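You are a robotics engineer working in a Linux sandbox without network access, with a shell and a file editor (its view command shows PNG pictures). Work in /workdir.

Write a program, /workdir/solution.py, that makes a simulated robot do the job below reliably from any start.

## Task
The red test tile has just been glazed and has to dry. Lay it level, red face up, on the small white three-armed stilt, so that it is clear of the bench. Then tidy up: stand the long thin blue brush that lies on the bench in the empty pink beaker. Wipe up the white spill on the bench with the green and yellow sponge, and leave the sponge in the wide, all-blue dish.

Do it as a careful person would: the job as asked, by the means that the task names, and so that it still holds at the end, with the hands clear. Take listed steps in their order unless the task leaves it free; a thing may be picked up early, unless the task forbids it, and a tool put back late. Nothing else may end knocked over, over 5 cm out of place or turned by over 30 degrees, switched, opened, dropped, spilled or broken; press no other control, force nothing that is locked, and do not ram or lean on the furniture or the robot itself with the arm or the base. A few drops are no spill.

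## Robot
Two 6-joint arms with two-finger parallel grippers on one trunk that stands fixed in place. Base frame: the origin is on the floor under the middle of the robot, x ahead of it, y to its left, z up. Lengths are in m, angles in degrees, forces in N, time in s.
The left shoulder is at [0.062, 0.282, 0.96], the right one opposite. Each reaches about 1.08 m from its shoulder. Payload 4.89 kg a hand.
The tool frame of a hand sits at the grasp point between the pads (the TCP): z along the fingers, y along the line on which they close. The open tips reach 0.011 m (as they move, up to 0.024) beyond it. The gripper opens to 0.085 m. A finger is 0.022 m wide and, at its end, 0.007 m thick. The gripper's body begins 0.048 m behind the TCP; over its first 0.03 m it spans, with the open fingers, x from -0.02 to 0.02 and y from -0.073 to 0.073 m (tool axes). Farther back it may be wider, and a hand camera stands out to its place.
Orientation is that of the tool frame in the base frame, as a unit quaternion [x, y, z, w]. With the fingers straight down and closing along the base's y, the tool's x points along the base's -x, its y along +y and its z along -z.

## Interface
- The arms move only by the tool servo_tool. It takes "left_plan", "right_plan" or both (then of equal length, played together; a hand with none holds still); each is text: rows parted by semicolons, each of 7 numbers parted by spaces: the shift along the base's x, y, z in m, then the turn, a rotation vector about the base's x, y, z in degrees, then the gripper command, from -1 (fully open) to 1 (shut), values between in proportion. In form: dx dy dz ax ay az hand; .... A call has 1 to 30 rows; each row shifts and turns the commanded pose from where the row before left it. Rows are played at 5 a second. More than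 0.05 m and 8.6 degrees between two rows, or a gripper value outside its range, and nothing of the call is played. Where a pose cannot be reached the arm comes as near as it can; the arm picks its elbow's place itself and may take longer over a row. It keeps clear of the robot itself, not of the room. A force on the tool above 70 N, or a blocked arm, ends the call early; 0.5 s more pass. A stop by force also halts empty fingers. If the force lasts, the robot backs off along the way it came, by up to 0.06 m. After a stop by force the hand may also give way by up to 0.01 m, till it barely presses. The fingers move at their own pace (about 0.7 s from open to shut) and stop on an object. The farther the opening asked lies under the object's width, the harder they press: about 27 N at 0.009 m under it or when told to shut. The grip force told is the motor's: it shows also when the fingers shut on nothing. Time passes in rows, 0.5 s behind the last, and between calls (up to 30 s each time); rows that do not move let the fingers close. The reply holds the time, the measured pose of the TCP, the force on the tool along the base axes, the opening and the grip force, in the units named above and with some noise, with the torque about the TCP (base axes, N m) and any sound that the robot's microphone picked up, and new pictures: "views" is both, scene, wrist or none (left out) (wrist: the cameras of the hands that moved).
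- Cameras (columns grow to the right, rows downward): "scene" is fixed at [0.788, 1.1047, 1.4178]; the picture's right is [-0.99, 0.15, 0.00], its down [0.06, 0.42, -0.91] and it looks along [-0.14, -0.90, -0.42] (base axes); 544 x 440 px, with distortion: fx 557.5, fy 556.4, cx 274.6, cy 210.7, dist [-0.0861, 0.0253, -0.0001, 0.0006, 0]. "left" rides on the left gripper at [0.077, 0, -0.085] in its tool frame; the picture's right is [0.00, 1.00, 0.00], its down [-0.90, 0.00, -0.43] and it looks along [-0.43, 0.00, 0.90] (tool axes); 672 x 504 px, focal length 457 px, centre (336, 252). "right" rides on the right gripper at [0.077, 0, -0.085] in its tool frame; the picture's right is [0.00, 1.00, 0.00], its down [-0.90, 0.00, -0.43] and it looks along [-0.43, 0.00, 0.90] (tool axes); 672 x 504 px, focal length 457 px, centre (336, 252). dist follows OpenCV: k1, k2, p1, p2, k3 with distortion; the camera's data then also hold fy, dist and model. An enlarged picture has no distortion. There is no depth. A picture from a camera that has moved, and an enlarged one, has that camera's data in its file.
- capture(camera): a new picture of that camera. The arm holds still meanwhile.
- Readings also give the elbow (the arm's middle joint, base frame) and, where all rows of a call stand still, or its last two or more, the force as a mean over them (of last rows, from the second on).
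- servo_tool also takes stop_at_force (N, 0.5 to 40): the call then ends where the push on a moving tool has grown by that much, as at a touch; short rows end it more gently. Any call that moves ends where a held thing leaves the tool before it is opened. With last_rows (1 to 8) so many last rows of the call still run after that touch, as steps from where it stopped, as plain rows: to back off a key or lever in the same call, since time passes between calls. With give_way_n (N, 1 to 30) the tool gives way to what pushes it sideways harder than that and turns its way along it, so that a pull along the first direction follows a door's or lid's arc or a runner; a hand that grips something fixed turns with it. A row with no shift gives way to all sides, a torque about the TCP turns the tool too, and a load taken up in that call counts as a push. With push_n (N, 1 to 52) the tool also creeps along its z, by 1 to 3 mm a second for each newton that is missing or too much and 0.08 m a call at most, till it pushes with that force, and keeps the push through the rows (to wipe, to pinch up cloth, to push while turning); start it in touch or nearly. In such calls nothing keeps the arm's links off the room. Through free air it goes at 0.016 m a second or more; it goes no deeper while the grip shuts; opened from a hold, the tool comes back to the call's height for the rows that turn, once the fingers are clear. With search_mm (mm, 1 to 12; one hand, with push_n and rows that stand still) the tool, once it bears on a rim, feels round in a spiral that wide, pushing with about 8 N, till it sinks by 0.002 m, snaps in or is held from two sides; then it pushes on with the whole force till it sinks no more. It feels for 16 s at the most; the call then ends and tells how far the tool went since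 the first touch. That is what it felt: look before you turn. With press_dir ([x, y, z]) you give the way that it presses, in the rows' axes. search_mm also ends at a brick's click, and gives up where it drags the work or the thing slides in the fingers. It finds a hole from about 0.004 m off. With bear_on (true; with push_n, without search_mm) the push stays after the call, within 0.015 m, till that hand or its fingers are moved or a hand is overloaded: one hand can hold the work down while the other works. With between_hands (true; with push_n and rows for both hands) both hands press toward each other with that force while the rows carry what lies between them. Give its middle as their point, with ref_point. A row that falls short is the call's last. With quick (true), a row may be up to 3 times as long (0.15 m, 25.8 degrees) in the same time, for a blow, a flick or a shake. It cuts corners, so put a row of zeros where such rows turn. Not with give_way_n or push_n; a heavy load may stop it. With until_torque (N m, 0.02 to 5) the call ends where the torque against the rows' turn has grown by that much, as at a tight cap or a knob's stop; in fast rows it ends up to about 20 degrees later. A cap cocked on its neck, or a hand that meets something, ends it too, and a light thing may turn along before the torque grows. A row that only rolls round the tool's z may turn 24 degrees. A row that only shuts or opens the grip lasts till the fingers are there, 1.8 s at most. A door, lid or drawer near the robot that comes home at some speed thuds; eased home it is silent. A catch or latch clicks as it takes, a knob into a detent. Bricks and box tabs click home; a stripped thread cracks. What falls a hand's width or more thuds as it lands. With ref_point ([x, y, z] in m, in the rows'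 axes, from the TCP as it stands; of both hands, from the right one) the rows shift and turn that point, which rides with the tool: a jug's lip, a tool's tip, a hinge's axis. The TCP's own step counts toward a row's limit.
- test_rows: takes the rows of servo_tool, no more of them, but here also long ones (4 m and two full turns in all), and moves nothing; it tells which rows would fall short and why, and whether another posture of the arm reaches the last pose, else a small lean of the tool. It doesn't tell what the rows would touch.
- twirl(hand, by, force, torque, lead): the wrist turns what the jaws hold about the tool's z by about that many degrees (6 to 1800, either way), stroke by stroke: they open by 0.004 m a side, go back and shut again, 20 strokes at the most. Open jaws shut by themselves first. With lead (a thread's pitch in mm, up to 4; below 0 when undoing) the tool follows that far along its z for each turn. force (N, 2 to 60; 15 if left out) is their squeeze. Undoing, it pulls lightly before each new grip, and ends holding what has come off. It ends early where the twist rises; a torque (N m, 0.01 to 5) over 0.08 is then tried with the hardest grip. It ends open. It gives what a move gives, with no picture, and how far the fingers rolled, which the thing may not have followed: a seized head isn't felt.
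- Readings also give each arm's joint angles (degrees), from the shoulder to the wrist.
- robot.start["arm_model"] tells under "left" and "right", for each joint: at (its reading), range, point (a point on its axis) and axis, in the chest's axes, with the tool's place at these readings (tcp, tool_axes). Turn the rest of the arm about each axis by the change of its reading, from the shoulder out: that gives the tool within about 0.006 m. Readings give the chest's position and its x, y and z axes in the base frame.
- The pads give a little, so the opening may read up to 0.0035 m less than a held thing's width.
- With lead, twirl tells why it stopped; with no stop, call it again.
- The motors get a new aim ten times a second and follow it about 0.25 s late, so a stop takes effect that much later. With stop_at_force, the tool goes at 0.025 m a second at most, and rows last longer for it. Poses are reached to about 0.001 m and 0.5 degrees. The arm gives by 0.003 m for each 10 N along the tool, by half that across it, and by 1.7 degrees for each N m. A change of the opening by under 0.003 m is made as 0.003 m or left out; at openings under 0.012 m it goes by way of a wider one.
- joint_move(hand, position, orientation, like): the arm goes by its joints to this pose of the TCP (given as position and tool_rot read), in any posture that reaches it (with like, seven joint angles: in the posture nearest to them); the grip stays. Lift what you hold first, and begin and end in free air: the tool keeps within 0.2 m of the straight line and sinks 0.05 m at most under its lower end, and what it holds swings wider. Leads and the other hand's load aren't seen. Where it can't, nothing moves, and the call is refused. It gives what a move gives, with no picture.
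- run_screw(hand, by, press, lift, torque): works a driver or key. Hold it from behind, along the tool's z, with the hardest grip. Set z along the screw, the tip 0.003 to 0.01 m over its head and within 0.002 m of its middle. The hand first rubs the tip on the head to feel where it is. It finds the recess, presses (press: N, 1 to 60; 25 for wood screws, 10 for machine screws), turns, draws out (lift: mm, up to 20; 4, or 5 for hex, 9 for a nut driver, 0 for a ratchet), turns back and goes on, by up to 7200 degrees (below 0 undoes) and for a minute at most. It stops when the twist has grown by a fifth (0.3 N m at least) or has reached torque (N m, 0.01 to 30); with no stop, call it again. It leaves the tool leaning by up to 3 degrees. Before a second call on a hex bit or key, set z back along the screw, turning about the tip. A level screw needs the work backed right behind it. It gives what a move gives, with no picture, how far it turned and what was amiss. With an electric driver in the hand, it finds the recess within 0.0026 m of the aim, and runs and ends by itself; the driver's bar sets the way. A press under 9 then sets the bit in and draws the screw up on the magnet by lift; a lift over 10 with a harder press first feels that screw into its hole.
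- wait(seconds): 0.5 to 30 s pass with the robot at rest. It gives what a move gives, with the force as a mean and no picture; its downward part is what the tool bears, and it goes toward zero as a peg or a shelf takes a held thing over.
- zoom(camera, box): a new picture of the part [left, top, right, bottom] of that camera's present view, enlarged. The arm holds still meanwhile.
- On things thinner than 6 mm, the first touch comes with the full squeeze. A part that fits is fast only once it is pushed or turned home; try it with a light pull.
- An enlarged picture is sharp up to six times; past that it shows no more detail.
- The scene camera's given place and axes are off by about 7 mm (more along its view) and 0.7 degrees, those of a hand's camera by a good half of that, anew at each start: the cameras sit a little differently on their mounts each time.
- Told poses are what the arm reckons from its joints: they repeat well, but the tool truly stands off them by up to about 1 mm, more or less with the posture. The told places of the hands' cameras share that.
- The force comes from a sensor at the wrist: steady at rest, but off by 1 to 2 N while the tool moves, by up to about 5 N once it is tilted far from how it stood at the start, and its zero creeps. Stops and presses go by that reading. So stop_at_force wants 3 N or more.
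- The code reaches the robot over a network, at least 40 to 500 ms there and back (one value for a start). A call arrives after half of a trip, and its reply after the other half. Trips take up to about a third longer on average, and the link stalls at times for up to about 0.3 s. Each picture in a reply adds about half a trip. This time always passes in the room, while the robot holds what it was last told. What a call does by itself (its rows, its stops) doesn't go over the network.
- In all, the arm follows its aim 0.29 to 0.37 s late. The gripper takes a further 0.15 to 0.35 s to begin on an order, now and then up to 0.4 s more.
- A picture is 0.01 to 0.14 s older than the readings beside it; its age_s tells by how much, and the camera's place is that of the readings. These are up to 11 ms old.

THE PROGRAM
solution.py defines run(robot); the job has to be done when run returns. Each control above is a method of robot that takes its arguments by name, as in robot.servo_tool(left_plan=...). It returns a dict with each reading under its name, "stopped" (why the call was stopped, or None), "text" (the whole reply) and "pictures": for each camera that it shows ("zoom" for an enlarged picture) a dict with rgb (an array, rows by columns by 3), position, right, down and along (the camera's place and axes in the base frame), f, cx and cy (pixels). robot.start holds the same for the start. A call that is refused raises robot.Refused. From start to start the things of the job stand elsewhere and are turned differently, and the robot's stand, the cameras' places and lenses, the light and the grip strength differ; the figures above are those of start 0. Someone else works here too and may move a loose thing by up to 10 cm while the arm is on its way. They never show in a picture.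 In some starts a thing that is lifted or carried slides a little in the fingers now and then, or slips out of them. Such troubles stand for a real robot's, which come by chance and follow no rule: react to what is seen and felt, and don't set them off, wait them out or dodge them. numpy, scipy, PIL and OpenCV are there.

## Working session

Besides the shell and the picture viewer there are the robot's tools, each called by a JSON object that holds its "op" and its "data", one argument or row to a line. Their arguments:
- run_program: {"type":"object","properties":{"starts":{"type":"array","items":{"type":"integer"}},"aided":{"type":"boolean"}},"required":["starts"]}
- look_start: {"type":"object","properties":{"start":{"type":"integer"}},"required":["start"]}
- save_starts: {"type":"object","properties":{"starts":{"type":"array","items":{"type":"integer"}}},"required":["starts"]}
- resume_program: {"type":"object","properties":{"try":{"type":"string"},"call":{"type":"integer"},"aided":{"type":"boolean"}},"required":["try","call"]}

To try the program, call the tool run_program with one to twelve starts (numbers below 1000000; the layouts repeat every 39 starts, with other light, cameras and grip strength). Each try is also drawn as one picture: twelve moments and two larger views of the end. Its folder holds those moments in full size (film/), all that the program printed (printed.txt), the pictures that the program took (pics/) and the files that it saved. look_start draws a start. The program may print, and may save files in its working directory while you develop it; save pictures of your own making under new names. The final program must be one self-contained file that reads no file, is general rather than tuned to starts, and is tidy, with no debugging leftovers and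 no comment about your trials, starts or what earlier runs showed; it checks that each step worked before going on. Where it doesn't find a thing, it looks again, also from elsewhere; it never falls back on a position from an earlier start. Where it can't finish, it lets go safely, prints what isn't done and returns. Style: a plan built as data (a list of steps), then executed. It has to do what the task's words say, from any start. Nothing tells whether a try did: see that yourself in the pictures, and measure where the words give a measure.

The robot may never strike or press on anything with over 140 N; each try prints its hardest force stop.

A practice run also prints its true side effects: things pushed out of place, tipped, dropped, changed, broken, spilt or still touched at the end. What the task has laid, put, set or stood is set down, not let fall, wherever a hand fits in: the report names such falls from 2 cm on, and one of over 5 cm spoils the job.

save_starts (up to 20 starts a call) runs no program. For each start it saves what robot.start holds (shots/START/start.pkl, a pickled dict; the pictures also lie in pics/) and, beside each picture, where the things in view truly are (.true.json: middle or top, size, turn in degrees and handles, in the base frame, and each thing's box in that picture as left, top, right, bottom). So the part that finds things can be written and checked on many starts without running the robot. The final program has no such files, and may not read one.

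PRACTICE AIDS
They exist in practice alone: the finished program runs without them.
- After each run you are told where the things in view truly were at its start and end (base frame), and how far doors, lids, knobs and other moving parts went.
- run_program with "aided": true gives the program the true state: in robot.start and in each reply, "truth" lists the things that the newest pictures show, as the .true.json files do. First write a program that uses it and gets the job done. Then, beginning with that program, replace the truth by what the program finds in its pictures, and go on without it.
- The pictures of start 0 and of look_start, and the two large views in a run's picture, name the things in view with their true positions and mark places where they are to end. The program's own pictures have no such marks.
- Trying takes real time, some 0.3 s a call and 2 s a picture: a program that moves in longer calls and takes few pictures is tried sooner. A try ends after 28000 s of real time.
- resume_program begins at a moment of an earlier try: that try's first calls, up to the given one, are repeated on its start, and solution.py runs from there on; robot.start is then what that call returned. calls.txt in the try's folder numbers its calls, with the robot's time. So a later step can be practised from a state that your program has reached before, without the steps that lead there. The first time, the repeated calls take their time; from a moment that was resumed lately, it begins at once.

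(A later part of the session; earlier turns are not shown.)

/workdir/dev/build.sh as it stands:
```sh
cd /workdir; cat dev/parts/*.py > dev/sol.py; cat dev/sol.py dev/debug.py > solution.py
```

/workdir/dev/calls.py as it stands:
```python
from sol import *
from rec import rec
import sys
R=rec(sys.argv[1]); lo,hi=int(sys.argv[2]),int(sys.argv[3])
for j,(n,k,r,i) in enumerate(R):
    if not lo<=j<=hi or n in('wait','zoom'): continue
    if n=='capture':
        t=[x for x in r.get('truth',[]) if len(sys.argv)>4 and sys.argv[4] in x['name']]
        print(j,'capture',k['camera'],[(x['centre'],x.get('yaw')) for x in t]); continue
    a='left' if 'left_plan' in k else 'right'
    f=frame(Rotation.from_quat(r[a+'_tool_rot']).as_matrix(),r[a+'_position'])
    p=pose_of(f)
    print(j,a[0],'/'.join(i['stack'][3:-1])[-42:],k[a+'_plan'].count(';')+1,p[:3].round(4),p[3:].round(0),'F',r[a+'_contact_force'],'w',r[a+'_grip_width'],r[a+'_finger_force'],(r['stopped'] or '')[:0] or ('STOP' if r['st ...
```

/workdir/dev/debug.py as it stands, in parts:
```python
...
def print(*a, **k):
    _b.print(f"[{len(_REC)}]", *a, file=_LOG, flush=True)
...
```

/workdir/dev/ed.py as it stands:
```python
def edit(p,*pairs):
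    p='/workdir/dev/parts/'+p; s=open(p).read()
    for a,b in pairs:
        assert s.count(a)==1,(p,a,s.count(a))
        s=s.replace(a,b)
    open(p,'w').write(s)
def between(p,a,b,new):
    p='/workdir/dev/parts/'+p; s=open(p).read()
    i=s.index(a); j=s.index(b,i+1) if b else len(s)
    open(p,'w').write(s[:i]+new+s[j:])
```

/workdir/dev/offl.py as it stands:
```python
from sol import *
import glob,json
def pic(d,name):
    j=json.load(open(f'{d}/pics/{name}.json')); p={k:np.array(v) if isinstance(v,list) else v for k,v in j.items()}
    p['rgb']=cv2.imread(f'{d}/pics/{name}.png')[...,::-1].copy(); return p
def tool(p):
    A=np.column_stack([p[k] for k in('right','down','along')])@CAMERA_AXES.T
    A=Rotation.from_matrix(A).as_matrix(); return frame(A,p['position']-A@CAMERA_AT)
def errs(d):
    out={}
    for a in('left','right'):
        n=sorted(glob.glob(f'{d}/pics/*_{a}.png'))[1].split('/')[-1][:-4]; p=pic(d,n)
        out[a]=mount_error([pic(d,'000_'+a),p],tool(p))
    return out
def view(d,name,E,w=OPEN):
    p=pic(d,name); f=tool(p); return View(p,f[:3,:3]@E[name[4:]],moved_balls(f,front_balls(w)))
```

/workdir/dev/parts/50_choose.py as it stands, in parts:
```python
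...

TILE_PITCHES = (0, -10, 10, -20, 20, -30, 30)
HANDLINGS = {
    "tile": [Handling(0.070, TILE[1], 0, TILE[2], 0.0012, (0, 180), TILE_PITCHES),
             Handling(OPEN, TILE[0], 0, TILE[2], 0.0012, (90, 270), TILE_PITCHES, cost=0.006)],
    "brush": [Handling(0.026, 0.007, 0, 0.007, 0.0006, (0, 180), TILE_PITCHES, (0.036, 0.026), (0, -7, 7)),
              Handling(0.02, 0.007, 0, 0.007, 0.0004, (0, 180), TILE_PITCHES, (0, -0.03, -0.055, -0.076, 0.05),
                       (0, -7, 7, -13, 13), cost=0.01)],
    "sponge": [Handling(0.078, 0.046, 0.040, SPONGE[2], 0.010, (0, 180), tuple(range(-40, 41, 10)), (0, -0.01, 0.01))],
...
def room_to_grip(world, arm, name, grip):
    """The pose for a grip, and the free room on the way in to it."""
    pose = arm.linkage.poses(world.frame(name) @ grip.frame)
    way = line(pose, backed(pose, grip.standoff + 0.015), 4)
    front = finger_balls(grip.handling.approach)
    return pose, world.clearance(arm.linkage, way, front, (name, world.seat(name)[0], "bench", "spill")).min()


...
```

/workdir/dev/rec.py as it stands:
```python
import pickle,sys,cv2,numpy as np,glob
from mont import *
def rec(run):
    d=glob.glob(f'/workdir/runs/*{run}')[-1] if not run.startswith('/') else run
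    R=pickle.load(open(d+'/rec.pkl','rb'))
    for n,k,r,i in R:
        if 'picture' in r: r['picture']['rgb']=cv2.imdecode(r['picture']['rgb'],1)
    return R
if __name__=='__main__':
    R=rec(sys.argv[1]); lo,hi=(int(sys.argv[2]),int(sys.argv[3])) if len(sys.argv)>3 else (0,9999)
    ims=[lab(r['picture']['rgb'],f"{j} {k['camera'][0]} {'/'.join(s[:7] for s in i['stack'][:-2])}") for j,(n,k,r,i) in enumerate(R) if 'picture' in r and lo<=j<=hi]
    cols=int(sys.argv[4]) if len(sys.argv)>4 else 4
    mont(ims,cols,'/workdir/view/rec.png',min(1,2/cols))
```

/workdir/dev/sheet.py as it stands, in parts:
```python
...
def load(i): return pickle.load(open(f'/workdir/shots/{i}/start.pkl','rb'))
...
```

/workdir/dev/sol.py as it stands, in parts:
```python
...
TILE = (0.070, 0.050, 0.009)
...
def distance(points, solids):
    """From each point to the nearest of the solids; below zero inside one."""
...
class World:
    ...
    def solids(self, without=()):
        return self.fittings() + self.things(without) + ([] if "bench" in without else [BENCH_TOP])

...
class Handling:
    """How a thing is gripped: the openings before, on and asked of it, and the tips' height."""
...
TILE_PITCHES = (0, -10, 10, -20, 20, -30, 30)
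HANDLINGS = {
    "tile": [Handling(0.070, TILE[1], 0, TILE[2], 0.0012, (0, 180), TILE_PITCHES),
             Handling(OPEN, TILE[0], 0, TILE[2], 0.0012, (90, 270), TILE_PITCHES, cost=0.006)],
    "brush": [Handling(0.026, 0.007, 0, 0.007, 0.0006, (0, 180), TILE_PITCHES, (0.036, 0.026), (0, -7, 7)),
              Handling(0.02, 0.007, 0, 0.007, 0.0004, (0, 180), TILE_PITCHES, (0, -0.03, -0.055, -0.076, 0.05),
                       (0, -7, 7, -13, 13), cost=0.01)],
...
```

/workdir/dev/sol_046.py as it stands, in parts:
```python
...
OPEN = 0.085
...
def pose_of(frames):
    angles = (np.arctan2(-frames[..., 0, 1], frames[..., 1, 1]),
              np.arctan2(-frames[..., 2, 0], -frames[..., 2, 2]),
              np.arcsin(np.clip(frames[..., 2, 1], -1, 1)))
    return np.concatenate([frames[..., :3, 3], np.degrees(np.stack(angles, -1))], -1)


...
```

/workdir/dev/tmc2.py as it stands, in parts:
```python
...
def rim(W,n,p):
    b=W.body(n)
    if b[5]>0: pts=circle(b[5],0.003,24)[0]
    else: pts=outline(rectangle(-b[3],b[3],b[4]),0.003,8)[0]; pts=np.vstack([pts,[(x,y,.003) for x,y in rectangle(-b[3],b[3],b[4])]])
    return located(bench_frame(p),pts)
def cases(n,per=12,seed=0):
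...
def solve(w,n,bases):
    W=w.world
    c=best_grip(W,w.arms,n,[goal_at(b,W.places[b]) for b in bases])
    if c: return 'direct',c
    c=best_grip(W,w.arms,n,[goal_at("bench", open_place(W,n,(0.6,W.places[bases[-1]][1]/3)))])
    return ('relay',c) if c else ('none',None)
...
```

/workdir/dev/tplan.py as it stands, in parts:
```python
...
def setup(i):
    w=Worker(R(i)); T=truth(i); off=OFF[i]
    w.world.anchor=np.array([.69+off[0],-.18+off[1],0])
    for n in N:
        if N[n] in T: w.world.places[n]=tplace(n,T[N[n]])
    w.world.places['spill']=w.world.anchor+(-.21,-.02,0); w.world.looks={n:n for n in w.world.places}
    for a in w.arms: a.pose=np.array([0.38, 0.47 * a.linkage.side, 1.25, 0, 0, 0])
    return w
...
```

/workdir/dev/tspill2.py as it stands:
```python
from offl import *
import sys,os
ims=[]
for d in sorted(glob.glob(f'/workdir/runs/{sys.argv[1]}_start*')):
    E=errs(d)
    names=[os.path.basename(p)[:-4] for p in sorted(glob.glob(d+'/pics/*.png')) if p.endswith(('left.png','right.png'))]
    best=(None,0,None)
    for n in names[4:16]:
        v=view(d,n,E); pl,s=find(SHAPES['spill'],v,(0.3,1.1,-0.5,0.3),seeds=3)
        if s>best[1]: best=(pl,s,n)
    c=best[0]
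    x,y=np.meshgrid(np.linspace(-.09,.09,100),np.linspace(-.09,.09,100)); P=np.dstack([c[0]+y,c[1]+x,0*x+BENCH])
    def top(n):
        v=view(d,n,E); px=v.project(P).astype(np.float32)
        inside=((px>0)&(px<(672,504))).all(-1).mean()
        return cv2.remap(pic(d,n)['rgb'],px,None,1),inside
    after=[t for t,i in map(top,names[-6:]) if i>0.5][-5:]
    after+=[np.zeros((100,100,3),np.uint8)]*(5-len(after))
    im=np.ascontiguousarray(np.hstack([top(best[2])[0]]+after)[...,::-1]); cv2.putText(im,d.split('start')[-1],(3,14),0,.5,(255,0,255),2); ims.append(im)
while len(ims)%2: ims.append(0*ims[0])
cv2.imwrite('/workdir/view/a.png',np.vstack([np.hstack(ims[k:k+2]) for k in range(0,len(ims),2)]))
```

```bash
cd /workdir/dev; cat > tmc3.py <<'E'
from tmc2 import *
n=sys.argv[1]; bases={'tile':['stilt'],'brush':['beaker'],'sponge':['spill','dish']}[n]
cnt=Counter(); bad=[]; t=time.time()
for i,w,p in cases(n,int(sys.argv[2]),1):
    r,c=solve(w,n,bases); cnt[r]+=1
    if r=='none': bad.append((i,p))
print(n,cnt,time.time()-t); print(Counter(i for i,p in bad))
pickle.dump(bad,open(f'/tmp/bad_{n}.pkl','wb'))
E
(python tmc3.py tile 100 > /tmp/a.txt &  timeout 560 python tmc3.py brush 12 > /tmp/b.txt; wait); cat /tmp/a.txt /tmp/b.txt
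```

```text
tile Counter({'direct': 3790, 'none': 3}) 311.2391941547394
Counter({5: 3})
brush Counter({'direct': 447, 'relay': 20, 'none': 1}) 395.1404182910919
Counter({8: 1})
```

```bash
cd /workdir/dev; cat > tmc4.py <<'E'
from tmc2 import *
rng=np.random.default_rng(3); base=list(HANDLINGS['tile'])
bad=pickle.load(open('/tmp/bad_tile.pkl','rb'))+[(19,np.array([0.925,-0.031,47.]))]; n=0
ws={i:setup(i) for i in range(39)}
t=time.time()
while time.time()-t<150:
    i=int(rng.integers(39)); w=ws[i]; W=w.world
    p=W.anchor+(rng.uniform(-.07,.02),rng.uniform(-.12,.45),rng.uniform(-180,180))
    if p[0]>0.97: continue
    g=distance(rim(W,'tile',p),W.solids(('tile','bench','spill'))).min()
    if g<0.003 or g>0.03: continue
    W.places['tile']=p; n+=1
    if solve(w,'tile',['stilt'])[0]=='none': bad.append((i,p))
print(len(bad),'of',n)
pickle.dump(bad,open('/tmp/bad_tile2.pkl','wb'))
A=(0,-.012,.012,-.022,.022)
for label,hs in dict(along=[Handling(0.060,TILE[1],0,TILE[2],0.0012,(0,180),TILE_PITCHES,A,cost=.01)],
    along_pitch=[Handling(0.060,TILE[1],0,TILE[2],0.0012,(0,180),TILE_PITCHES+(-40,40),A,cost=.01)],
    along_roll=[Handling(0.060,TILE[1],0,TILE[2],0.0006,(0,180),TILE_PITCHES+(-40,40),A,(0,-5,5),cost=.01)],
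    both=[Handling(0.060,TILE[1],0,TILE[2],0.0006,(0,180),TILE_PITCHES+(-40,40),A,(0,-5,5),cost=.01),Handling(0.079,TILE[0],0,TILE[2],0.0006,(90,270),TILE_PITCHES+(-40,40),(0,),(0,-4,4),cost=.014)]).items():
    HANDLINGS['tile']=base+hs; cnt=Counter(); t=time.time()
    for i,p in bad[:70]:
        ws[i].world.places['tile']=p; cnt[solve(ws[i],'tile',['stilt'])[0]]+=1
    print(label,cnt,round(time.time()-t))
E
timeout 570 python tmc4.py
```

```text
227 of 2525
along Counter({'direct': 43, 'none': 27}) 15
along_pitch Counter({'direct': 44, 'none': 26}) 18
along_roll Counter({'direct': 52, 'none': 18}) 43
both Counter({'direct': 61, 'none': 9}) 45
```

```bash
cd /workdir/dev; cat > e49.py <<'E'
from ed import *
edit('50_choose.py',
('''TILE_PITCHES = (0, -10, 10, -20, 20, -30, 30)
''','''PITCHES = (0, -10, 10, -20, 20, -30, 30)
WIDE_PITCHES = (*PITCHES, -40, 40)
'''),
('''    "tile": [Handling(0.070, TILE[1], 0, TILE[2], 0.0012, (0, 180), TILE_PITCHES),
             Handling(OPEN, TILE[0], 0, TILE[2], 0.0012, (90, 270), TILE_PITCHES, cost=0.006)],
    "brush": [Handling(0.026, 0.007, 0, 0.007, 0.0006, (0, 180), TILE_PITCHES, (0.036, 0.026), (0, -7, 7)),
              Handling(0.02, 0.007, 0, 0.007, 0.0004, (0, 180), TILE_PITCHES, (0, -0.03, -0.055, -0.076, 0.05),
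''','''    "tile": [Handling(0.070, TILE[1], 0, TILE[2], 0.0012, (0, 180), PITCHES),
             Handling(OPEN, TILE[0], 0, TILE[2], 0.0012, (90, 270), PITCHES, cost=0.006),
             Handling(0.060, TILE[1], 0, TILE[2], 0.0006, (0, 180), WIDE_PITCHES, (0, -0.012, 0.012, -0.022, 0.022),
                      (0, -5, 5), cost=0.014),
             Handling(0.079, TILE[0], 0, TILE[2], 0.0006, (90, 270), WIDE_PITCHES, rolls=(0, -4, 4), cost=0.018)],
    "brush": [Handling(0.026, 0.007, 0, 0.007, 0.0006, (0, 180), PITCHES, (0.036, 0.026), (0, -7, 7)),
              Handling(0.02, 0.007, 0, 0.007, 0.0004, (0, 180), PITCHES, (0, -0.03, -0.055, -0.076, 0.05),
'''))
E
python e49.py; sh build.sh; cat exp_k.py; cat exp.sh; sed -n 55,72p ../runs/048_start3061/calls.txt | tr '\n' ';'; cat > t3061b.py <<'E'
from tmc2 import *
import sol_046
w=setup(19); W=w.world; W.places['tile']=np.array([0.925,-0.031,47.])
r,(a,g)=solve(w,'tile',['stilt']); print(r,a.name,g.handling.approach,pose_of(g.frame).round(3),room_to_grip(W,a,'tile',g)[1])
print(Counter(solve(setup(i),'tile',['stilt'])[1][1].handling.approach for i in range(39)))
E
python t3061b.py
```

```text
def run(robot):
    robot.start.setdefault("pictures",{})["scene"]=robot.capture(camera="scene")["pictures"]["scene"]
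    w=Worker(robot); W=w.world; W.anchor=np.array([.69,-.18,0]); arm=w.right; arm.opening=.04
    W.note('dish','dish',np.array([.62,-.342,0])); W.note('sponge','sponge',np.array([.62,-.342,75]))
    arm.set_opening(.075); release=arm.pose
    arm.move(backed(release,.05),stride=.012); arm.set_opening(OPEN)
    for _ in range(3):
        c=w.clings(arm,'sponge'); print('clings',c)
        if not c: break
        if FLIP: arm.frame=arm.frame*(-1,-1,1,1)
        w.strip_off(arm,release)
FLIP=False
cd /workdir; cat dev/parts/*.py > dev/sol.py; cat dev/sol.py dev/layouts.py dev/$1 dev/debug.py > solution.py
55 88.6 s servo_tool;56 89.7 s wait;57 89.7 s capture;58 91.5 s servo_tool;59 92.6 s wait;60 92.7 s capture;61 96.0 s servo_tool;62 99.8 s servo_tool;63 100.8 s wait;64 100.9 s capture;65 102.2 s wait;66 103.2 s wait;67 105.0 s servo_tool;68 107.1 s servo_tool;69 108.2 s wait;70 108.3 s capture;71 110.6 s servo_tool;72 111.6 s wait;direct right 0.06 [-0.001  0.002  0.026 -0.    10.    -5.   ] 0.01259233826331528
Counter({0.07: 33, 0.085: 6})
```

```bash
cd /workdir/dev; cat > exp_n.py <<'E'

_real = run
def run(robot):
    r = robot.servo_tool(right_plan=";".join(["0 0 0 0 0 0 -1"] * 5))
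    pics = {c: robot.capture(camera=c)["pictures"][c] for c in ("scene", "left", "right")}
    robot.start = dict(r, pictures=pics)
    _real(robot)
E
sh exp.sh exp_n.py; tail -c 200 ../solution.py | head -2
```

```text
 r in _REC), 'real %.0f cpu %.0f' % (_time.time() - t, _time.process_time() - c), 'clock', [r[2].get('clock') for r in _REC if 'clock' in r[2]][-1:])
        _pickle.dump(_REC, open('rec.pkl', 'wb'))
```

{"op": "resume_program", "data": {
  "try": "048_start3061",
  "call": 63
}}

```text
start 3061: the program ran to its end; ended at 446 s after 211 calls; force stops 0; side effects: none; picture: runs/049_start3061/film.png
truly, at the start (base frame, m): glaze test tile middle [0.844, -0.068, 0.884], turned -43.0 degrees; kiln stilt middle [0.625, 0.063, 0.884], turned -120.0 degrees; underglaze brush middle [0.921, 0.219, 0.884], turned -162.0 degrees; bisque beaker middle [0.694, 0.349, 0.932], turned 19.0 degrees; sponge middle [1.038, -0.044, 0.896]; stoneware dish middle [0.98, -0.326, 0.895], turned -176.0 degrees
truly, at the end (base frame, m): glaze test tile middle [0.628, 0.068, 0.892], turned -46.0 degrees; kiln stilt middle [0.625, 0.063, 0.884], turned -120.0 degrees; underglaze brush middle [0.683, 0.325, 0.973], turned -108.0 degrees; bisque beaker middle [0.694, 0.349, 0.932], turned 19.0 degrees; sponge middle [0.98, -0.326, 0.907]; stoneware dish middle [0.98, -0.326, 0.895], turned -176.0 degrees; clay slug middle [0.63, -0.55, 0.902], turned -90.0 degrees
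truly, parts that move: clay extruder ram slides from 0 (shut) to 75 (open) mm: -0 at the start, -0 to -0 on the way, -0 at the end; clay extruder lever turns from 0 (shut) to 70 (open) degrees: -0 at the start, -0 to -0 on the way, -0 at the end; clay bench stamps drawer slides from 0 (shut) to 317 (open) mm: 0 at the start, 0 to 0 on the way, 0 at the end; tile press lever turns from 0 (shut) to 70 (open) degrees: -0 at the start, -0 to -0 on the way, -0 at the end; tile press ram slides from 0 (shut) to 60 (open) mm: -0 at the start, -0 to -0 on the way, -0 at the end; pug mill lid turns from 0 (shut) to 100 (open) degrees: -0 at the start, -0 to -0 on the way, -0 at the end; clay bench cloths drawer slides from 0 (shut) to 317 (open) mm: 0 at the start, 0 to 0 on the way, 0 at the end; banding wheel top turns from 0 (shut) to 360 (open) degrees: -0 at the start, -0 to -0 on the way, -0 at the end
```

```bash
cd /workdir/dev; cut -c1-200 ../runs/049_start3061/log.txt; python calls.py 049_start3061 55 86 | cut -c1-170; cp sol.py ../solution.py; awk 'length>120' sol.py | wc -l; python tspill2.py 048
```

```text
[65] pick ['tile'] True
[100] pick ['brush'] True
[162] bring_closer ['sponge']   [-0.185, 0.135, 156.0]
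[175] pick ['sponge'] True
[211] calls 211 pics 37 real 1209 cpu 22 clock [446.3]
55 r hold/g/pick/travel/go/move/glide 3 [ 0.9263 -0.0266  0.9309] [47. 20. -5.] F [-0.2, -0.2, 0.1] w 0.0605 0.1 
57 capture right []
58 r hold/g/pick/move/glide 1 [ 0.9257 -0.0271  0.9312] [47. 20. -5.] F [0.3, 0.6, 0.0] w 0.0605 0.0 
59 r hold/g/pick/reach_down/touch/glide 7 [ 0.9321 -0.0219  0.9089] [47. 20. -5.] F [-0.3, -0.1, 0.4] w 0.0605 0.1 
60 r hold/g/pick/reach_down/touch/glide 8 [ 0.9328 -0.0215  0.9045] [47. 20. -5.] F [0.5, 0.6, 1.9] w 0.0605 0.0 STOP
61 r hold/g/pick/reach_down/move/glide 1 [ 0.9327 -0.0216  0.9062] [48. 20. -5.] F [-0.1, 0.3, 0.4] w 0.0605 0.0 
62 r hold/g/pick/set_opening 3 [ 0.9328 -0.0216  0.9066] [47. 20. -5.] F [-0.6, 0.1, 0.5] w 0.0505 35.1 
63 r hold/g/pick/move/glide 6 [ 0.9322 -0.0221  0.9317] [48. 20. -5.] F [0.3, 0.0, -0.8] w 0.0505 35.6 
65 r iew_from_near/view_of/travel/go/move/glide 8 [ 0.7823 -0.022   0.9809] [48. 20. -5.] F [0.1, 0.3, -0.3] w 0.0505 35.8 
66 r iew_from_near/view_of/travel/go/move/glide 6 [0.6783 0.0276 0.9458] [50. 20. -5.] F [0.8, 0.8, -0.3] w 0.0505 35.3 
68 capture right []
69 r lower/travel/go/move/glide 4 [0.6355 0.0777 0.9298] [45. 20. -5.] F [0.5, 0.0, -0.2] w 0.0505 35.9 
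71 r lower/move/glide 1 [0.6356 0.0776 0.9297] [45. 20. -5.] F [0.5, -0.1, -0.3] w 0.0505 35.7 
72 r lower/touch/glide 2 [0.6356 0.0775 0.9247] [45. 20. -5.] F [0.3, 0.5, -0.1] w 0.0505 35.3 
73 r lower/touch/glide 15 [0.6358 0.0779 0.9147] [45. 20. -5.] F [0.2, 0.6, 1.0] w 0.0505 35.3 STOP
74 r lower/set_opening 3 [0.6358 0.078  0.9147] [45. 20. -5.] F [-0.1, 0.5, 0.4] w 0.0732 0.1 
75 r lower/move/glide 5 [0.6209 0.0687 0.9616] [45. 20. -5.] F [0.3, -0.1, -0.2] w 0.0732 0.0 
76 r lower/set_opening 3 [0.6209 0.0688 0.9616] [45. 20. -5.] F [0.2, -0.1, 0.0] w 0.0853 0.1 
77 r look_at/view_of/travel/go/move/glide 7 [0.6482 0.1064 0.9789] [ 60. -10.   0.] F [-0.2, -0.8, -0.2] w 0.0853 0.1 
79 capture right []
80 r view_of/travel/go/move/glide 12 [0.6013 0.0684 0.973 ] [-0. 20.  0.] F [0.7, 0.3, -0.1] w 0.0853 0.1 
82 capture right []
83 r rom_near/view_of/travel/park/go/move/glide 17 [ 0.3805 -0.47    1.2501] [ 0.  0. -0.] F [-0.2, 0.4, 0.0] w 0.0853 0.0 
84 l iew_from_near/view_of/travel/go/move/glide 14 [0.8225 0.2523 1.0188] [15. 12.  0.] F [-1.3, 0.0, -1.6] w 0.0853 0.1 
86 l iew_from_near/view_of/travel/go/move/glide 3 [0.9025 0.2137 0.9766] [18. 15. -0.] F [-1.0, 0.5, -1.3] w 0.0853 0.0 
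0
```

View /workdir/view/a.png

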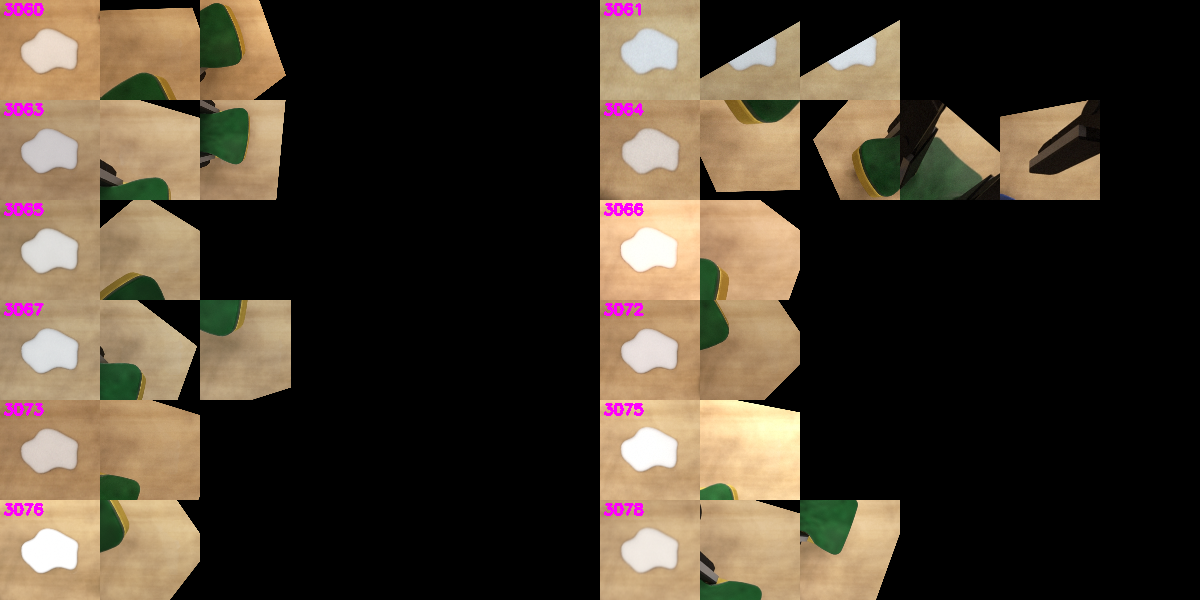

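{"op": "run_program", "data": {
  "starts": [4018,4022,4025,4029,4032,4036,4040,4044,4045,4050,4052,4054]
}}

```text
start 4018: the program ran to its end; ended at 402 s after 201 calls; force stops 0; side effects: none; picture: runs/050_start4018/film.png
truly, at the start (base frame, m): glaze test tile middle [0.654, 0.121, 0.884], turned 99.0 degrees; kiln stilt middle [0.636, -0.028, 0.884], turned 3.0 degrees; underglaze brush middle [0.802, 0.257, 0.884], turned 137.0 degrees; bisque beaker middle [0.724, 0.517, 0.932], turned -25.0 degrees; sponge middle [0.907, -0.007, 0.896]; stoneware dish middle [0.853, -0.442, 0.895], turned 115.0 degrees
truly, at the end (base frame, m): glaze test tile middle [0.629, -0.028, 0.892], turned 120.0 degrees; kiln stilt middle [0.637, -0.028, 0.884], turned 3.0 degrees; underglaze brush middle [0.734, 0.541, 0.973], turned 63.0 degrees; bisque beaker middle [0.724, 0.517, 0.932], turned -25.0 degrees; sponge middle [0.853, -0.44, 0.907]; stoneware dish middle [0.853, -0.442, 0.895], turned 115.0 degrees; clay slug middle [0.63, -0.5, 0.902], turned -90.0 degrees
truly, parts that move: clay extruder ram slides from 0 (shut) to 75 (open) mm: -0 at the start, -0 to -0 on the way, -0 at the end; clay extruder lever turns from 0 (shut) to 70 (open) degrees: -0 at the start, -0 to -0 on the way, -0 at the end; clay bench stamps drawer slides from 0 (shut) to 317 (open) mm: 0 at the start, 0 to 0 on the way, 0 at the end; tile press lever turns from 0 (shut) to 70 (open) degrees: -0 at the start, -0 to -0 on the way, -0 at the end; tile press ram slides from 0 (shut) to 60 (open) mm: -0 at the start, -0 to -0 on the way, -0 at the end; pug mill lid turns from 0 (shut) to 100 (open) degrees: -0 at the start, -0 to -0 on the way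, -0 at the end; banding wheel top turns from 0 (shut) to 360 (open) degrees: -0 at the start, -0 to -0 on the way, -0 at the end; pug mill power switch turns from 0 (shut) to 50 (open) degrees: -0 at the start, -0 to -0 on the way, -0 at the end

start 4022: the program ran to its end; ended at 326 s after 193 calls; force stops 0; side effects: none; picture: runs/050_start4022/film.png
truly, at the start (base frame, m): glaze test tile middle [0.68, 0.113, 0.884], turned -11.0 degrees; kiln stilt middle [0.59, -0.016, 0.884], turned 48.0 degrees; underglaze brush middle [0.791, 0.334, 0.884], turned -14.0 degrees; bisque beaker middle [0.654, 0.443, 0.932], turned 113.0 degrees; sponge middle [0.806, 0.184, 0.896]; stoneware dish middle [0.86, -0.264, 0.895], turned -90.0 degrees; powdered enamel plaque middle [0.697, 0.23, 0.882], turned -80.0 degrees
truly, at the end (base frame, m): glaze test tile middle [0.584, -0.022, 0.892], turned -16.0 degrees; kiln stilt middle [0.59, -0.016, 0.884], turned 48.0 degrees; underglaze brush middle [0.664, 0.418, 0.973], turned -76.0 degrees; bisque beaker middle [0.654, 0.443, 0.932], turned 113.0 degrees; sponge middle [0.86, -0.264, 0.907]; stoneware dish middle [0.86, -0.264, 0.895], turned -90.0 degrees; clay slug middle [0.63, -0.5, 0.902], turned -90.0 degrees
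truly, parts that move: clay extruder ram slides from 0 (shut) to 75 (open) mm: -0 at the start, -0 to -0 on the way, -0 at the end; clay extruder lever turns from 0 (shut) to 70 (open) degrees: -0 at the start, -0 to -0 on the way, -0 at the end; clay bench stamps drawer slides from 0 (shut) to 317 (open) mm: 0 at the start, 0 to 0 on the way, 0 at the end; tile press lever turns from 0 (shut) to 70 (open) degrees: -0 at the start, -0 to -0 on the way, -0 at the end; tile press ram slides from 0 (shut) to 60 (open) mm: -0 at the start, -0 to -0 on the way, -0 at the end; pug mill lid turns from 0 (shut) to 100 (open) degrees: -0 at the start, -0 to -0 on the way, -0 at the end; banding wheel top turns from 0 (shut) to 360 (open) degrees: -0 at the start, -0 to -0 on the way, -0 at the end; clay bench cloths drawer slides from 0 (shut) to 317 (open) mm: 0 at the start, 0 to 0 on the way, 0 at the end
Trouble: the left hand did not get to its pose (stopped in row 4 (left hand): the held thing left the tool; the commanded pose is now the measured one).

start 4025: the program ran to its end; ended at 292 s after 175 calls; force stops 0; side effects: none; picture: runs/050_start4025/film.png
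truly, at the start (base frame, m): glaze test tile middle [0.602, 0.046, 0.884], turned 5.0 degrees; kiln stilt middle [0.834, 0.123, 0.884], turned 55.0 degrees; underglaze brush middle [0.802, 0.258, 0.884], turned -54.0 degrees; bisque beaker middle [0.721, 0.419, 0.932], turned -137.0 degrees; sponge middle [0.833, 0.001, 0.896]; stoneware dish middle [0.802, -0.442, 0.895], turned -160.0 degrees; powdered enamel plaque middle [0.623, 0.23, 0.882], turned -80.0 degrees; underglaze pan middle [0.653, -0.33, 0.89], turned -90.0 degrees; clay slug middle [0.58, -0.5, 0.902], turned -90.0 degrees
truly, at the end (base frame, m): glaze test tile middle [0.829, 0.117, 0.892], turned 90.0 degrees; kiln stilt middle [0.834, 0.123, 0.884], turned 55.0 degrees; underglaze brush middle [0.721, 0.392, 0.972], turned -86.0 degrees; bisque beaker middle [0.721, 0.419, 0.932], turned -137.0 degrees; sponge middle [0.804, -0.442, 0.907]; stoneware dish middle [0.802, -0.442, 0.895], turned -160.0 degrees; clay slug middle [0.58, -0.5, 0.902], turned -90.0 degrees
truly, parts that move: clay extruder ram slides from 0 (shut) to 75 (open) mm: -0 at the start, -0 to -0 on the way, -0 at the end; clay extruder lever turns from 0 (shut) to 70 (open) degrees: -0 at the start, -0 to -0 on the way, -0 at the end; tile press lever turns from 0 (shut) to 70 (open) degrees: -0 at the start, -0 to -0 on the way, -0 at the end; clay bench stamps drawer slides from 0 (shut) to 317 (open) mm: 0 at the start, 0 to 0 on the way, 0 at the end; tile press ram slides from 0 (shut) to 60 (open) mm: -0 at the start, -0 to -0 on the way, -0 at the end; pug mill lid turns from 0 (shut) to 100 (open) degrees: -0 at the start, -0 to -0 on the way, -0 at the end; banding wheel top turns from 0 (shut) to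 360 (open) degrees: -0 at the start, -0 to -0 on the way, -0 at the end; pug mill power switch turns from 0 (shut) to 50 (open) degrees: -0 at the start, -0 to -0 on the way, -0 at the end

start 4029: the program ran to its end; ended at 380 s after 246 calls; force stops 0; side effects: none; picture: runs/050_start4029/film.png
truly, at the start (base frame, m): glaze test tile middle [0.785, -0.08, 0.884], turned -7.0 degrees; kiln stilt middle [0.701, -0.01, 0.884], turned 169.0 degrees; underglaze brush middle [0.97, 0.139, 0.884], turned -92.0 degrees; bisque beaker middle [0.809, 0.404, 0.932], turned 95.0 degrees; sponge middle [0.86, 0.078, 0.896]; stoneware dish middle [0.878, -0.417, 0.895], turned -71.0 degrees
truly, at the end (base frame, m): glaze test tile middle [0.71, -0.011, 0.892], turned 15.0 degrees; kiln stilt middle [0.701, -0.01, 0.884], turned 169.0 degrees; underglaze brush middle [0.966, 0.079, 0.884], turned -92.0 degrees; bisque beaker middle [0.809, 0.404, 0.932], turned 95.0 degrees; sponge middle [0.88, -0.418, 0.907]; stoneware dish middle [0.878, -0.417, 0.895], turned -71.0 degrees
truly, parts that move: clay extruder ram slides from 0 (shut) to 75 (open) mm: -0 at the start, -0 to -0 on the way, -0 at the end; clay bench stamps drawer slides from 0 (shut) to 317 (open) mm: 0 at the start, 0 to 0 on the way, 0 at the end; clay extruder lever turns from 0 (shut) to 70 (open) degrees: -0 at the start, -0 to -0 on the way, -0 at the end; tile press lever turns from 0 (shut) to 70 (open) degrees: -0 at the start, -0 to -0 on the way, -0 at the end; tile press ram slides from 0 (shut) to 60 (open) mm: -0 at the start, -0 to -0 on the way, -0 at the end; clay bench cloths drawer slides from 0 (shut) to 317 (open) mm: 0 at the start, 0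 to 0 on the way, 0 at the end; banding wheel top turns from 0 (shut) to 360 (open) degrees: -0 at the start, -0 to -0 on the way, -0 at the end; clay bench sponges drawer slides from 0 (shut) to 317 (open) mm: 0 at the start, 0 to 0 on the way, 0 at the end
Trouble: the brush is out of reach.
Trouble: the brush is out of reach.
Trouble: the brush is out of reach.
Trouble: the brush is out of reach.
Trouble: the brush is out of reach.
Trouble: the brush is out of reach.
Trouble: the brush is out of reach.
Trouble: the brush is out of reach.
Not done: stand the brush in the beaker.

start 4032: the program ran to its end; ended at 279 s after 178 calls; force stops 0; side effects: none; picture: runs/050_start4032/film.png
truly, at the start (base frame, m): glaze test tile middle [0.792, 0.125, 0.884], turned -100.0 degrees; kiln stilt middle [0.586, 0.06, 0.884], turned -173.0 degrees; underglaze brush middle [0.831, 0.299, 0.884], turned 86.0 degrees; bisque beaker middle [0.605, 0.46, 0.932], turned -94.0 degrees; sponge middle [0.695, 0.132, 0.896]; stoneware dish middle [0.842, -0.364, 0.895], turned 142.0 degrees; powdered enamel plaque middle [0.663, 0.28, 0.882], turned -80.0 degrees
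truly, at the end (base frame, m): glaze test tile middle [0.595, 0.06, 0.892], turned -105.0 degrees; kiln stilt middle [0.586, 0.06, 0.884], turned -173.0 degrees; underglaze brush middle [0.589, 0.481, 0.972], turned 125.0 degrees; bisque beaker middle [0.605, 0.46, 0.932], turned -94.0 degrees; sponge middle [0.841, -0.363, 0.907]; stoneware dish middle [0.842, -0.364, 0.895], turned 142.0 degrees; clay slug middle [0.63, -0.45, 0.902], turned -90.0 degrees
truly, parts that move: clay extruder ram slides from 0 (shut) to 75 (open) mm: -0 at the start, -0 to -0 on the way, -0 at the end; clay extruder lever turns from 0 (shut) to 70 (open) degrees: -0 at the start, -0 to -0 on the way, -0 at the end; clay bench stamps drawer slides from 0 (shut) to 317 (open) mm: 0 at the start, 0 to 0 on the way, 0 at the end; tile press lever turns from 0 (shut) to 70 (open) degrees: -0 at the start, -0 to -0 on the way, -0 at the end; tile press ram slides from 0 (shut) to 60 (open) mm: -0 at the start, -0 to -0 on the way, -0 at the end; banding wheel top turns from 0 (shut) to 360 (open) degrees: -0 at the start, -0 to -0 on the way, -0 at the end; clay bench cloths drawer slides from 0 (shut) to 317 (open) mm: 0 at the start, 0 to 0 on the way, 0 at the end; clay bench tools drawer slides from 0 (shut) to 317 (open) mm: 0 at the start, 0 to 0 on the way, 0 at the end

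start 4036: the program ran to its end; ended at 412 s after 203 calls; force stops 0; side effects: none; picture: runs/050_start4036/film.png
truly, at the start (base frame, m): glaze test tile middle [0.844, -0.068, 0.884], turned -43.0 degrees; kiln stilt middle [0.625, 0.063, 0.884], turned -120.0 degrees; underglaze brush middle [0.921, 0.219, 0.884], turned -162.0 degrees; bisque beaker middle [0.694, 0.349, 0.932], turned 19.0 degrees; sponge middle [1.038, -0.044, 0.896]; stoneware dish middle [0.98, -0.326, 0.895], turned -176.0 degrees; powdered enamel plaque middle [0.705, 0.18, 0.882], turned -80.0 degrees
truly, at the end (base frame, m): glaze test tile middle [0.632, 0.07, 0.892], turned -44.0 degrees; underglaze brush middle [0.685, 0.325, 0.973], turned -106.0 degrees; bisque beaker middle [0.694, 0.349, 0.932], turned 19.0 degrees; sponge middle [0.984, -0.325, 0.907]; stoneware dish middle [0.98, -0.326, 0.895], turned -176.0 degrees; clay slug middle [0.63, -0.55, 0.902], turned -90.0 degrees
truly, parts that move: clay extruder ram slides from 0 (shut) to 75 (open) mm: -0 at the start, -0 to -0 on the way, -0 at the end; clay extruder lever turns from 0 (shut) to 70 (open) degrees: -0 at the start, -0 to -0 on the way, -0 at the end; clay bench stamps drawer slides from 0 (shut) to 317 (open) mm: 0 at the start, 0 to 0 on the way, 0 at the end; tile press lever turns from 0 (shut) to 70 (open) degrees: -0 at the start, -0 to -0 on the way, -0 at the end; tile press ram slides from 0 (shut) to 60 (open) mm: -0 at the start, -0 to -0 on the way, -0 at the end; pug mill lid turns from 0 (shut) to 100 (open) degrees: -0 at the start, -0 to -0 on the way, -0 at the end; clay bench cloths drawer slides from 0 (shut) to 317 (open) mm: 0 at the start, 0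 to 0 on the way, 0 at the end; banding wheel top turns from 0 (shut) to 360 (open) degrees: -0 at the start, -0 to -0 on the way, -0 at the end

start 4040: the program ran to its end; ended at 391 s after 196 calls; force stops 0; side effects: none; picture: runs/050_start4040/film.png
truly, at the start (base frame, m): glaze test tile middle [0.562, 0.156, 0.884], turned -63.0 degrees; kiln stilt middle [0.56, -0.019, 0.884], turned 9.0 degrees; underglaze brush middle [0.724, 0.163, 0.884], turned 175.0 degrees; bisque beaker middle [0.685, 0.43, 0.932], turned -169.0 degrees; sponge middle [0.905, -0.005, 0.896]; stoneware dish middle [0.752, -0.46, 0.895], turned 174.0 degrees; underglaze pan middle [0.646, -0.33, 0.89], turned -90.0 degrees; powdered enamel plaque middle [0.616, 0.23, 0.882], turned -80.0 degrees; clay slug middle [0.58, -0.5, 0.902], turned -90.0 degrees
truly, at the end (base frame, m): glaze test tile middle [0.553, -0.018, 0.892], turned -75.0 degrees; kiln stilt middle [0.56, -0.019, 0.884], turned 9.0 degrees; underglaze brush middle [0.676, 0.406, 0.974], turned -105.0 degrees; bisque beaker middle [0.685, 0.43, 0.932], turned -169.0 degrees; sponge middle [0.752, -0.459, 0.907]; stoneware dish middle [0.752, -0.46, 0.895], turned 174.0 degrees; clay slug middle [0.58, -0.5, 0.902], turned -90.0 degrees
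truly, parts that move: clay extruder ram slides from 0 (shut) to 75 (open) mm: -0 at the start, -0 to -0 on the way, -0 at the end; clay extruder lever turns from 0 (shut) to 70 (open) degrees: -0 at the start, -0 to -0 on the way, -0 at the end; tile press lever turns from 0 (shut) to 70 (open) degrees: -0 at the start, -0 to -0 on the way, -0 at the end; clay bench stamps drawer slides from 0 (shut) to 317 (open) mm: 0 at the start, 0 to 0 on the way, 0 at the end; tile press ram slides from 0 (shut) to 60 (open) mm: -0 at the start, -0 to -0 on the way, -0 at the end; pug mill lid turns from 0 (shut) to 100 (open) degrees: -0 at the start, -0 to -0 on the way, -0 at the end; banding wheel top turns from 0 (shut) to 360 (open) degrees: -0 at the start, -0 to -0 on the way, -0 at the end; clay bench cloths drawer slides from 0 (shut) to 317 (open) mm: 0 at the start, 0 to 0 on the way, 0 at the end

start 4044: the program ran to its end; ended at 398 s after 240 calls; force stops 0; side effects: none; picture: runs/050_start4044/film.png
truly, at the start (base frame, m): glaze test tile middle [0.659, 0.106, 0.884], turned 66.0 degrees; kiln stilt middle [0.806, 0.301, 0.884], turned -178.0 degrees; underglaze brush middle [0.916, 0.269, 0.884], turned 75.0 degrees; bisque beaker middle [0.727, 0.402, 0.932], turned 58.0 degrees; sponge middle [1.027, 0.073, 0.896]; stoneware dish middle [0.834, -0.326, 0.895], turned -89.0 degrees
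truly, at the end (base frame, m): glaze test tile middle [0.813, 0.301, 0.892], turned 75.0 degrees; underglaze brush middle [0.725, 0.377, 0.973], turned -92.0 degrees; bisque beaker middle [0.727, 0.402, 0.932], turned 58.0 degrees; sponge middle [0.834, -0.326, 0.907]; stoneware dish middle [0.834, -0.326, 0.895], turned -89.0 degrees; clay slug middle [0.63, -0.45, 0.902], turned -90.0 degrees
truly, parts that move: clay extruder ram slides from 0 (shut) to 75 (open) mm: -0 at the start, -0 to -0 on the way, -0 at the end; clay extruder lever turns from 0 (shut) to 70 (open) degrees: -0 at the start, -0 to -0 on the way, -0 at the end; clay bench stamps drawer slides from 0 (shut) to 317 (open) mm: 0 at the start, 0 to 0 on the way, 0 at the end; tile press lever turns from 0 (shut) to 70 (open) degrees: -0 at the start, -0 to -0 on the way, -0 at the end; tile press ram slides from 0 (shut) to 60 (open) mm: -0 at the start, -0 to -0 on the way, -0 at the end; banding wheel top turns from 0 (shut) to 360 (open) degrees: -0 at the start, -0 to -0 on the way, -0 at the end; clay bench cloths drawer slides from 0 (shut) to 317 (open) mm: 0 at the start, 0 to 0 on the way, 0 at the end; clay bench tools drawer slides from 0 (shut) to 317 (open) mm: 0 at the start, 0 to 0 on the way, 0 at the end

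start 4045: the program ran to its end; ended at 536 s after 258 calls; force stops 0; side effects: none; picture: runs/050_start4045/film.png
truly, at the start (base frame, m): glaze test tile middle [0.415, -0.012, 0.884], turned -159.0 degrees; kiln stilt middle [0.344, 0.071, 0.884], turned 77.0 degrees; underglaze brush middle [0.548, 0.124, 0.884], turned 69.0 degrees; bisque beaker middle [0.452, 0.448, 0.932], turned 86.0 degrees; sponge middle [0.852, -0.023, 0.896]; stoneware dish middle [0.62, -0.34, 0.895], turned 5.0 degrees; tile press lever middle [0.743, 0.058, 1.233], turned to -0.0 degrees (shut 0.0, open 70.0); powdered enamel plaque middle [0.45, 0.18, 0.882], turned -80.0 degrees; clay extruder lever middle [0.751, -0.222, 1.328], turned to -0.0 degrees (shut 0.0, open 70.0); clay extruder ram middle [0.76, -0.18, 1.156], slid to -0.0 (shut 0.0, open 0.075)
truly, at the end (base frame, m): glaze test tile middle [0.341, 0.064, 0.892], turned 180.0 degrees; kiln stilt middle [0.344, 0.071, 0.884], turned 77.0 degrees; underglaze brush middle [0.438, 0.47, 0.973], turned 120.0 degrees; bisque beaker middle [0.452, 0.448, 0.932], turned 86.0 degrees; sponge middle [0.621, -0.34, 0.907]; stoneware dish middle [0.62, -0.34, 0.895], turned 4.0 degrees; clay slug middle [0.38, -0.55, 0.902], turned -90.0 degrees; underglaze pan middle [0.48, -0.38, 0.89], turned -90.0 degrees; clay scrap middle [0.45, -0.65, 0.907], turned -90.0 degrees
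truly, parts that move: tile press lever turns from 0 (shut) to 70 (open) degrees: -0 at the start, -0 to -0 on the way, -0 at the end; clay extruder lever turns from 0 (shut) to 70 (open) degrees: -0 at the start, -0 to -0 on the way, -0 at the end; clay extruder ram slides from 0 (shut) to 75 (open) mm: -0 at the start, -0 to -0 on the way, -0 at the end; tile press ram slides from 0 (shut) to 60 (open) mm: -0 at the start, -0 to -0 on the way, -0 at the end; clay bench stamps drawer slides from 0 (shut) to 317 (open) mm: 0 at the start, 0 to 0 on the way, 0 at the end; pug mill lid turns from 0 (shut) to 100 (open) degrees: -0 at the start, -0 to -0 on the way, -0 at the end; banding wheel top turns from 0 (shut) to 360 (open) degrees: -0 at the start, -0 to -0 on the way, -0 at the end; clay bench cloths drawer slides from 0 (shut) to 317 (open) mm: 0 at the start, 0 to 0 on the way, 0 at the end
Trouble: the sponge is no longer where it was.

start 4050: the program ran to its end; ended at 279 s after 182 calls; force stops 0; side effects: none; picture: runs/050_start4050/film.png
truly, at the start (base frame, m): glaze test tile middle [0.654, -0.073, 0.884], turned 19.0 degrees; kiln stilt middle [0.832, 0.258, 0.884], turned -129.0 degrees; underglaze brush middle [0.638, 0.049, 0.884], turned 178.0 degrees; bisque beaker middle [0.754, 0.452, 0.932], turned 156.0 degrees; sponge middle [0.899, -0.044, 0.896]; stoneware dish middle [0.838, -0.456, 0.895], turned -72.0 degrees; powdered enamel plaque middle [0.657, 0.18, 0.882], turned -80.0 degrees
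truly, at the end (base frame, m): glaze test tile middle [0.837, 0.263, 0.892], turned 31.0 degrees; kiln stilt middle [0.832, 0.258, 0.884], turned -129.0 degrees; underglaze brush middle [0.754, 0.427, 0.973], turned -93.0 degrees; bisque beaker middle [0.754, 0.452, 0.932], turned 156.0 degrees; sponge middle [0.84, -0.455, 0.907]; stoneware dish middle [0.838, -0.456, 0.895], turned -73.0 degrees; clay slug middle [0.63, -0.55, 0.902], turned -90.0 degrees
truly, parts that move: clay extruder ram slides from 0 (shut) to 75 (open) mm: -0 at the start, -0 to -0 on the way, -0 at the end; clay extruder lever turns from 0 (shut) to 70 (open) degrees: -0 at the start, -0 to -0 on the way, -0 at the end; clay bench stamps drawer slides from 0 (shut) to 317 (open) mm: 0 at the start, 0 to 0 on the way, 0 at the end; tile press lever turns from 0 (shut) to 70 (open) degrees: -0 at the start, -0 to -0 on the way, -0 at the end; tile press ram slides from 0 (shut) to 60 (open) mm: -0 at the start, -0 to -0 on the way, -0 at the end; pug mill lid turns from 0 (shut) to 100 (open) degrees: -0 at the start, -0 to -0 on the way, -0 at the end; clay bench cloths drawer slides from 0 (shut) to 317 (open) mm: 0 at the start, 0 to 0 on the way, 0 at the end; banding wheel top turns from 0 (shut) to 360 (open) degrees: -0 at the start, -0 to -0 on the way, -0 at the end

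start 4052: the program ran to its end; ended at 424 s after 243 calls; force stops 0; side effects: none; picture: runs/050_start4052/film.png
truly, at the start (base frame, m): glaze test tile middle [0.683, 0.038, 0.884], turned 51.0 degrees; kiln stilt middle [0.57, 0.184, 0.884], turned 91.0 degrees; underglaze brush middle [0.873, 0.029, 0.884], turned -25.0 degrees; bisque beaker middle [0.765, 0.478, 0.932], turned 25.0 degrees; sponge middle [0.901, 0.158, 0.896]; stoneware dish middle [0.787, -0.425, 0.895], turned 5.0 degrees; powdered enamel plaque middle [0.63, 0.247, 0.882], turned -80.0 degrees
truly, at the end (base frame, m): glaze test tile middle [0.571, 0.176, 0.892], turned 45.0 degrees; underglaze brush middle [0.79, 0.469, 0.973], turned -15.0 degrees; bisque beaker middle [0.765, 0.478, 0.932], turned 25.0 degrees; sponge middle [0.79, -0.426, 0.907]; stoneware dish middle [0.787, -0.425, 0.895], turned 5.0 degrees; clay slug middle [0.63, -0.5, 0.902], turned -90.0 degrees
truly, parts that move: clay extruder ram slides from 0 (shut) to 75 (open) mm: -0 at the start, -0 to -0 on the way, -0 at the end; clay extruder lever turns from 0 (shut) to 70 (open) degrees: -0 at the start, -0 to -0 on the way, -0 at the end; clay bench stamps drawer slides from 0 (shut) to 317 (open) mm: 0 at the start, 0 to 0 on the way, 0 at the end; tile press lever turns from 0 (shut) to 70 (open) degrees: -0 at the start, -0 to -0 on the way, -0 at the end; tile press ram slides from 0 (shut) to 60 (open) mm: -0 at the start, -0 to -0 on the way, -0 at the end; pug mill lid turns from 0 (shut) to 100 (open) degrees: -0 at the start, -0 to -0 on the way, -0 at the end; banding wheel top turns from 0 (shut) to 360 (open) degrees: -0 at the start, -0 to -0 on the way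, -0 at the end; clay bench sponges drawer slides from 0 (shut) to 317 (open) mm: 0 at the start, 0 to 0 on the way, 0 at the end
Trouble: the left hand did not get to its pose (stopped in row 6 (left hand): the held thing left the tool; the commanded pose is now the measured one).

start 4054: the program ran to its end; ended at 352 s after 207 calls; force stops 0; side effects: none; picture: runs/050_start4054/film.png
truly, at the start (base frame, m): glaze test tile middle [0.765, 0.159, 0.884], turned -113.0 degrees; kiln stilt middle [0.696, 0.067, 0.884], turned 89.0 degrees; underglaze brush middle [0.856, 0.001, 0.884], turned -78.0 degrees; bisque beaker middle [0.669, 0.331, 0.932], turned 33.0 degrees; sponge middle [1.031, 0.015, 0.896]; stoneware dish middle [0.754, -0.456, 0.895], turned -81.0 degrees; underglaze pan middle [0.694, -0.33, 0.89], turned -90.0 degrees
truly, at the end (base frame, m): glaze test tile middle [0.696, 0.059, 0.892], turned -119.0 degrees; underglaze brush middle [0.694, 0.323, 0.973], turned -26.0 degrees; bisque beaker middle [0.669, 0.331, 0.932], turned 33.0 degrees; sponge middle [0.754, -0.456, 0.907]; stoneware dish middle [0.754, -0.456, 0.895], turned -81.0 degrees; clay slug middle [0.63, -0.5, 0.902], turned -90.0 degrees
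truly, parts that move: clay extruder ram slides from 0 (shut) to 75 (open) mm: -0 at the start, -0 to -0 on the way, -0 at the end; clay extruder lever turns from 0 (shut) to 70 (open) degrees: -0 at the start, -0 to -0 on the way, -0 at the end; clay bench stamps drawer slides from 0 (shut) to 317 (open) mm: 0 at the start, 0 to 0 on the way, 0 at the end; tile press lever turns from 0 (shut) to 70 (open) degrees: -0 at the start, -0 to -0 on the way, -0 at the end; tile press ram slides from 0 (shut) to 60 (open) mm: -0 at the start, -0 to -0 on the way, -0 at the end; pug mill lid turns from 0 (shut) to 100 (open) degrees: -0 at the start, -0 to -0 on the way, -0 at the end; banding wheel top turns from 0 (shut) to 360 (open) degrees: -0 at the start, -0 to -0 on the way, -0 at the end; clay bench cloths drawer slides from 0 (shut) to 317 (open) mm: 0 at the start, 0 to 0 on the way, 0 at the end
```

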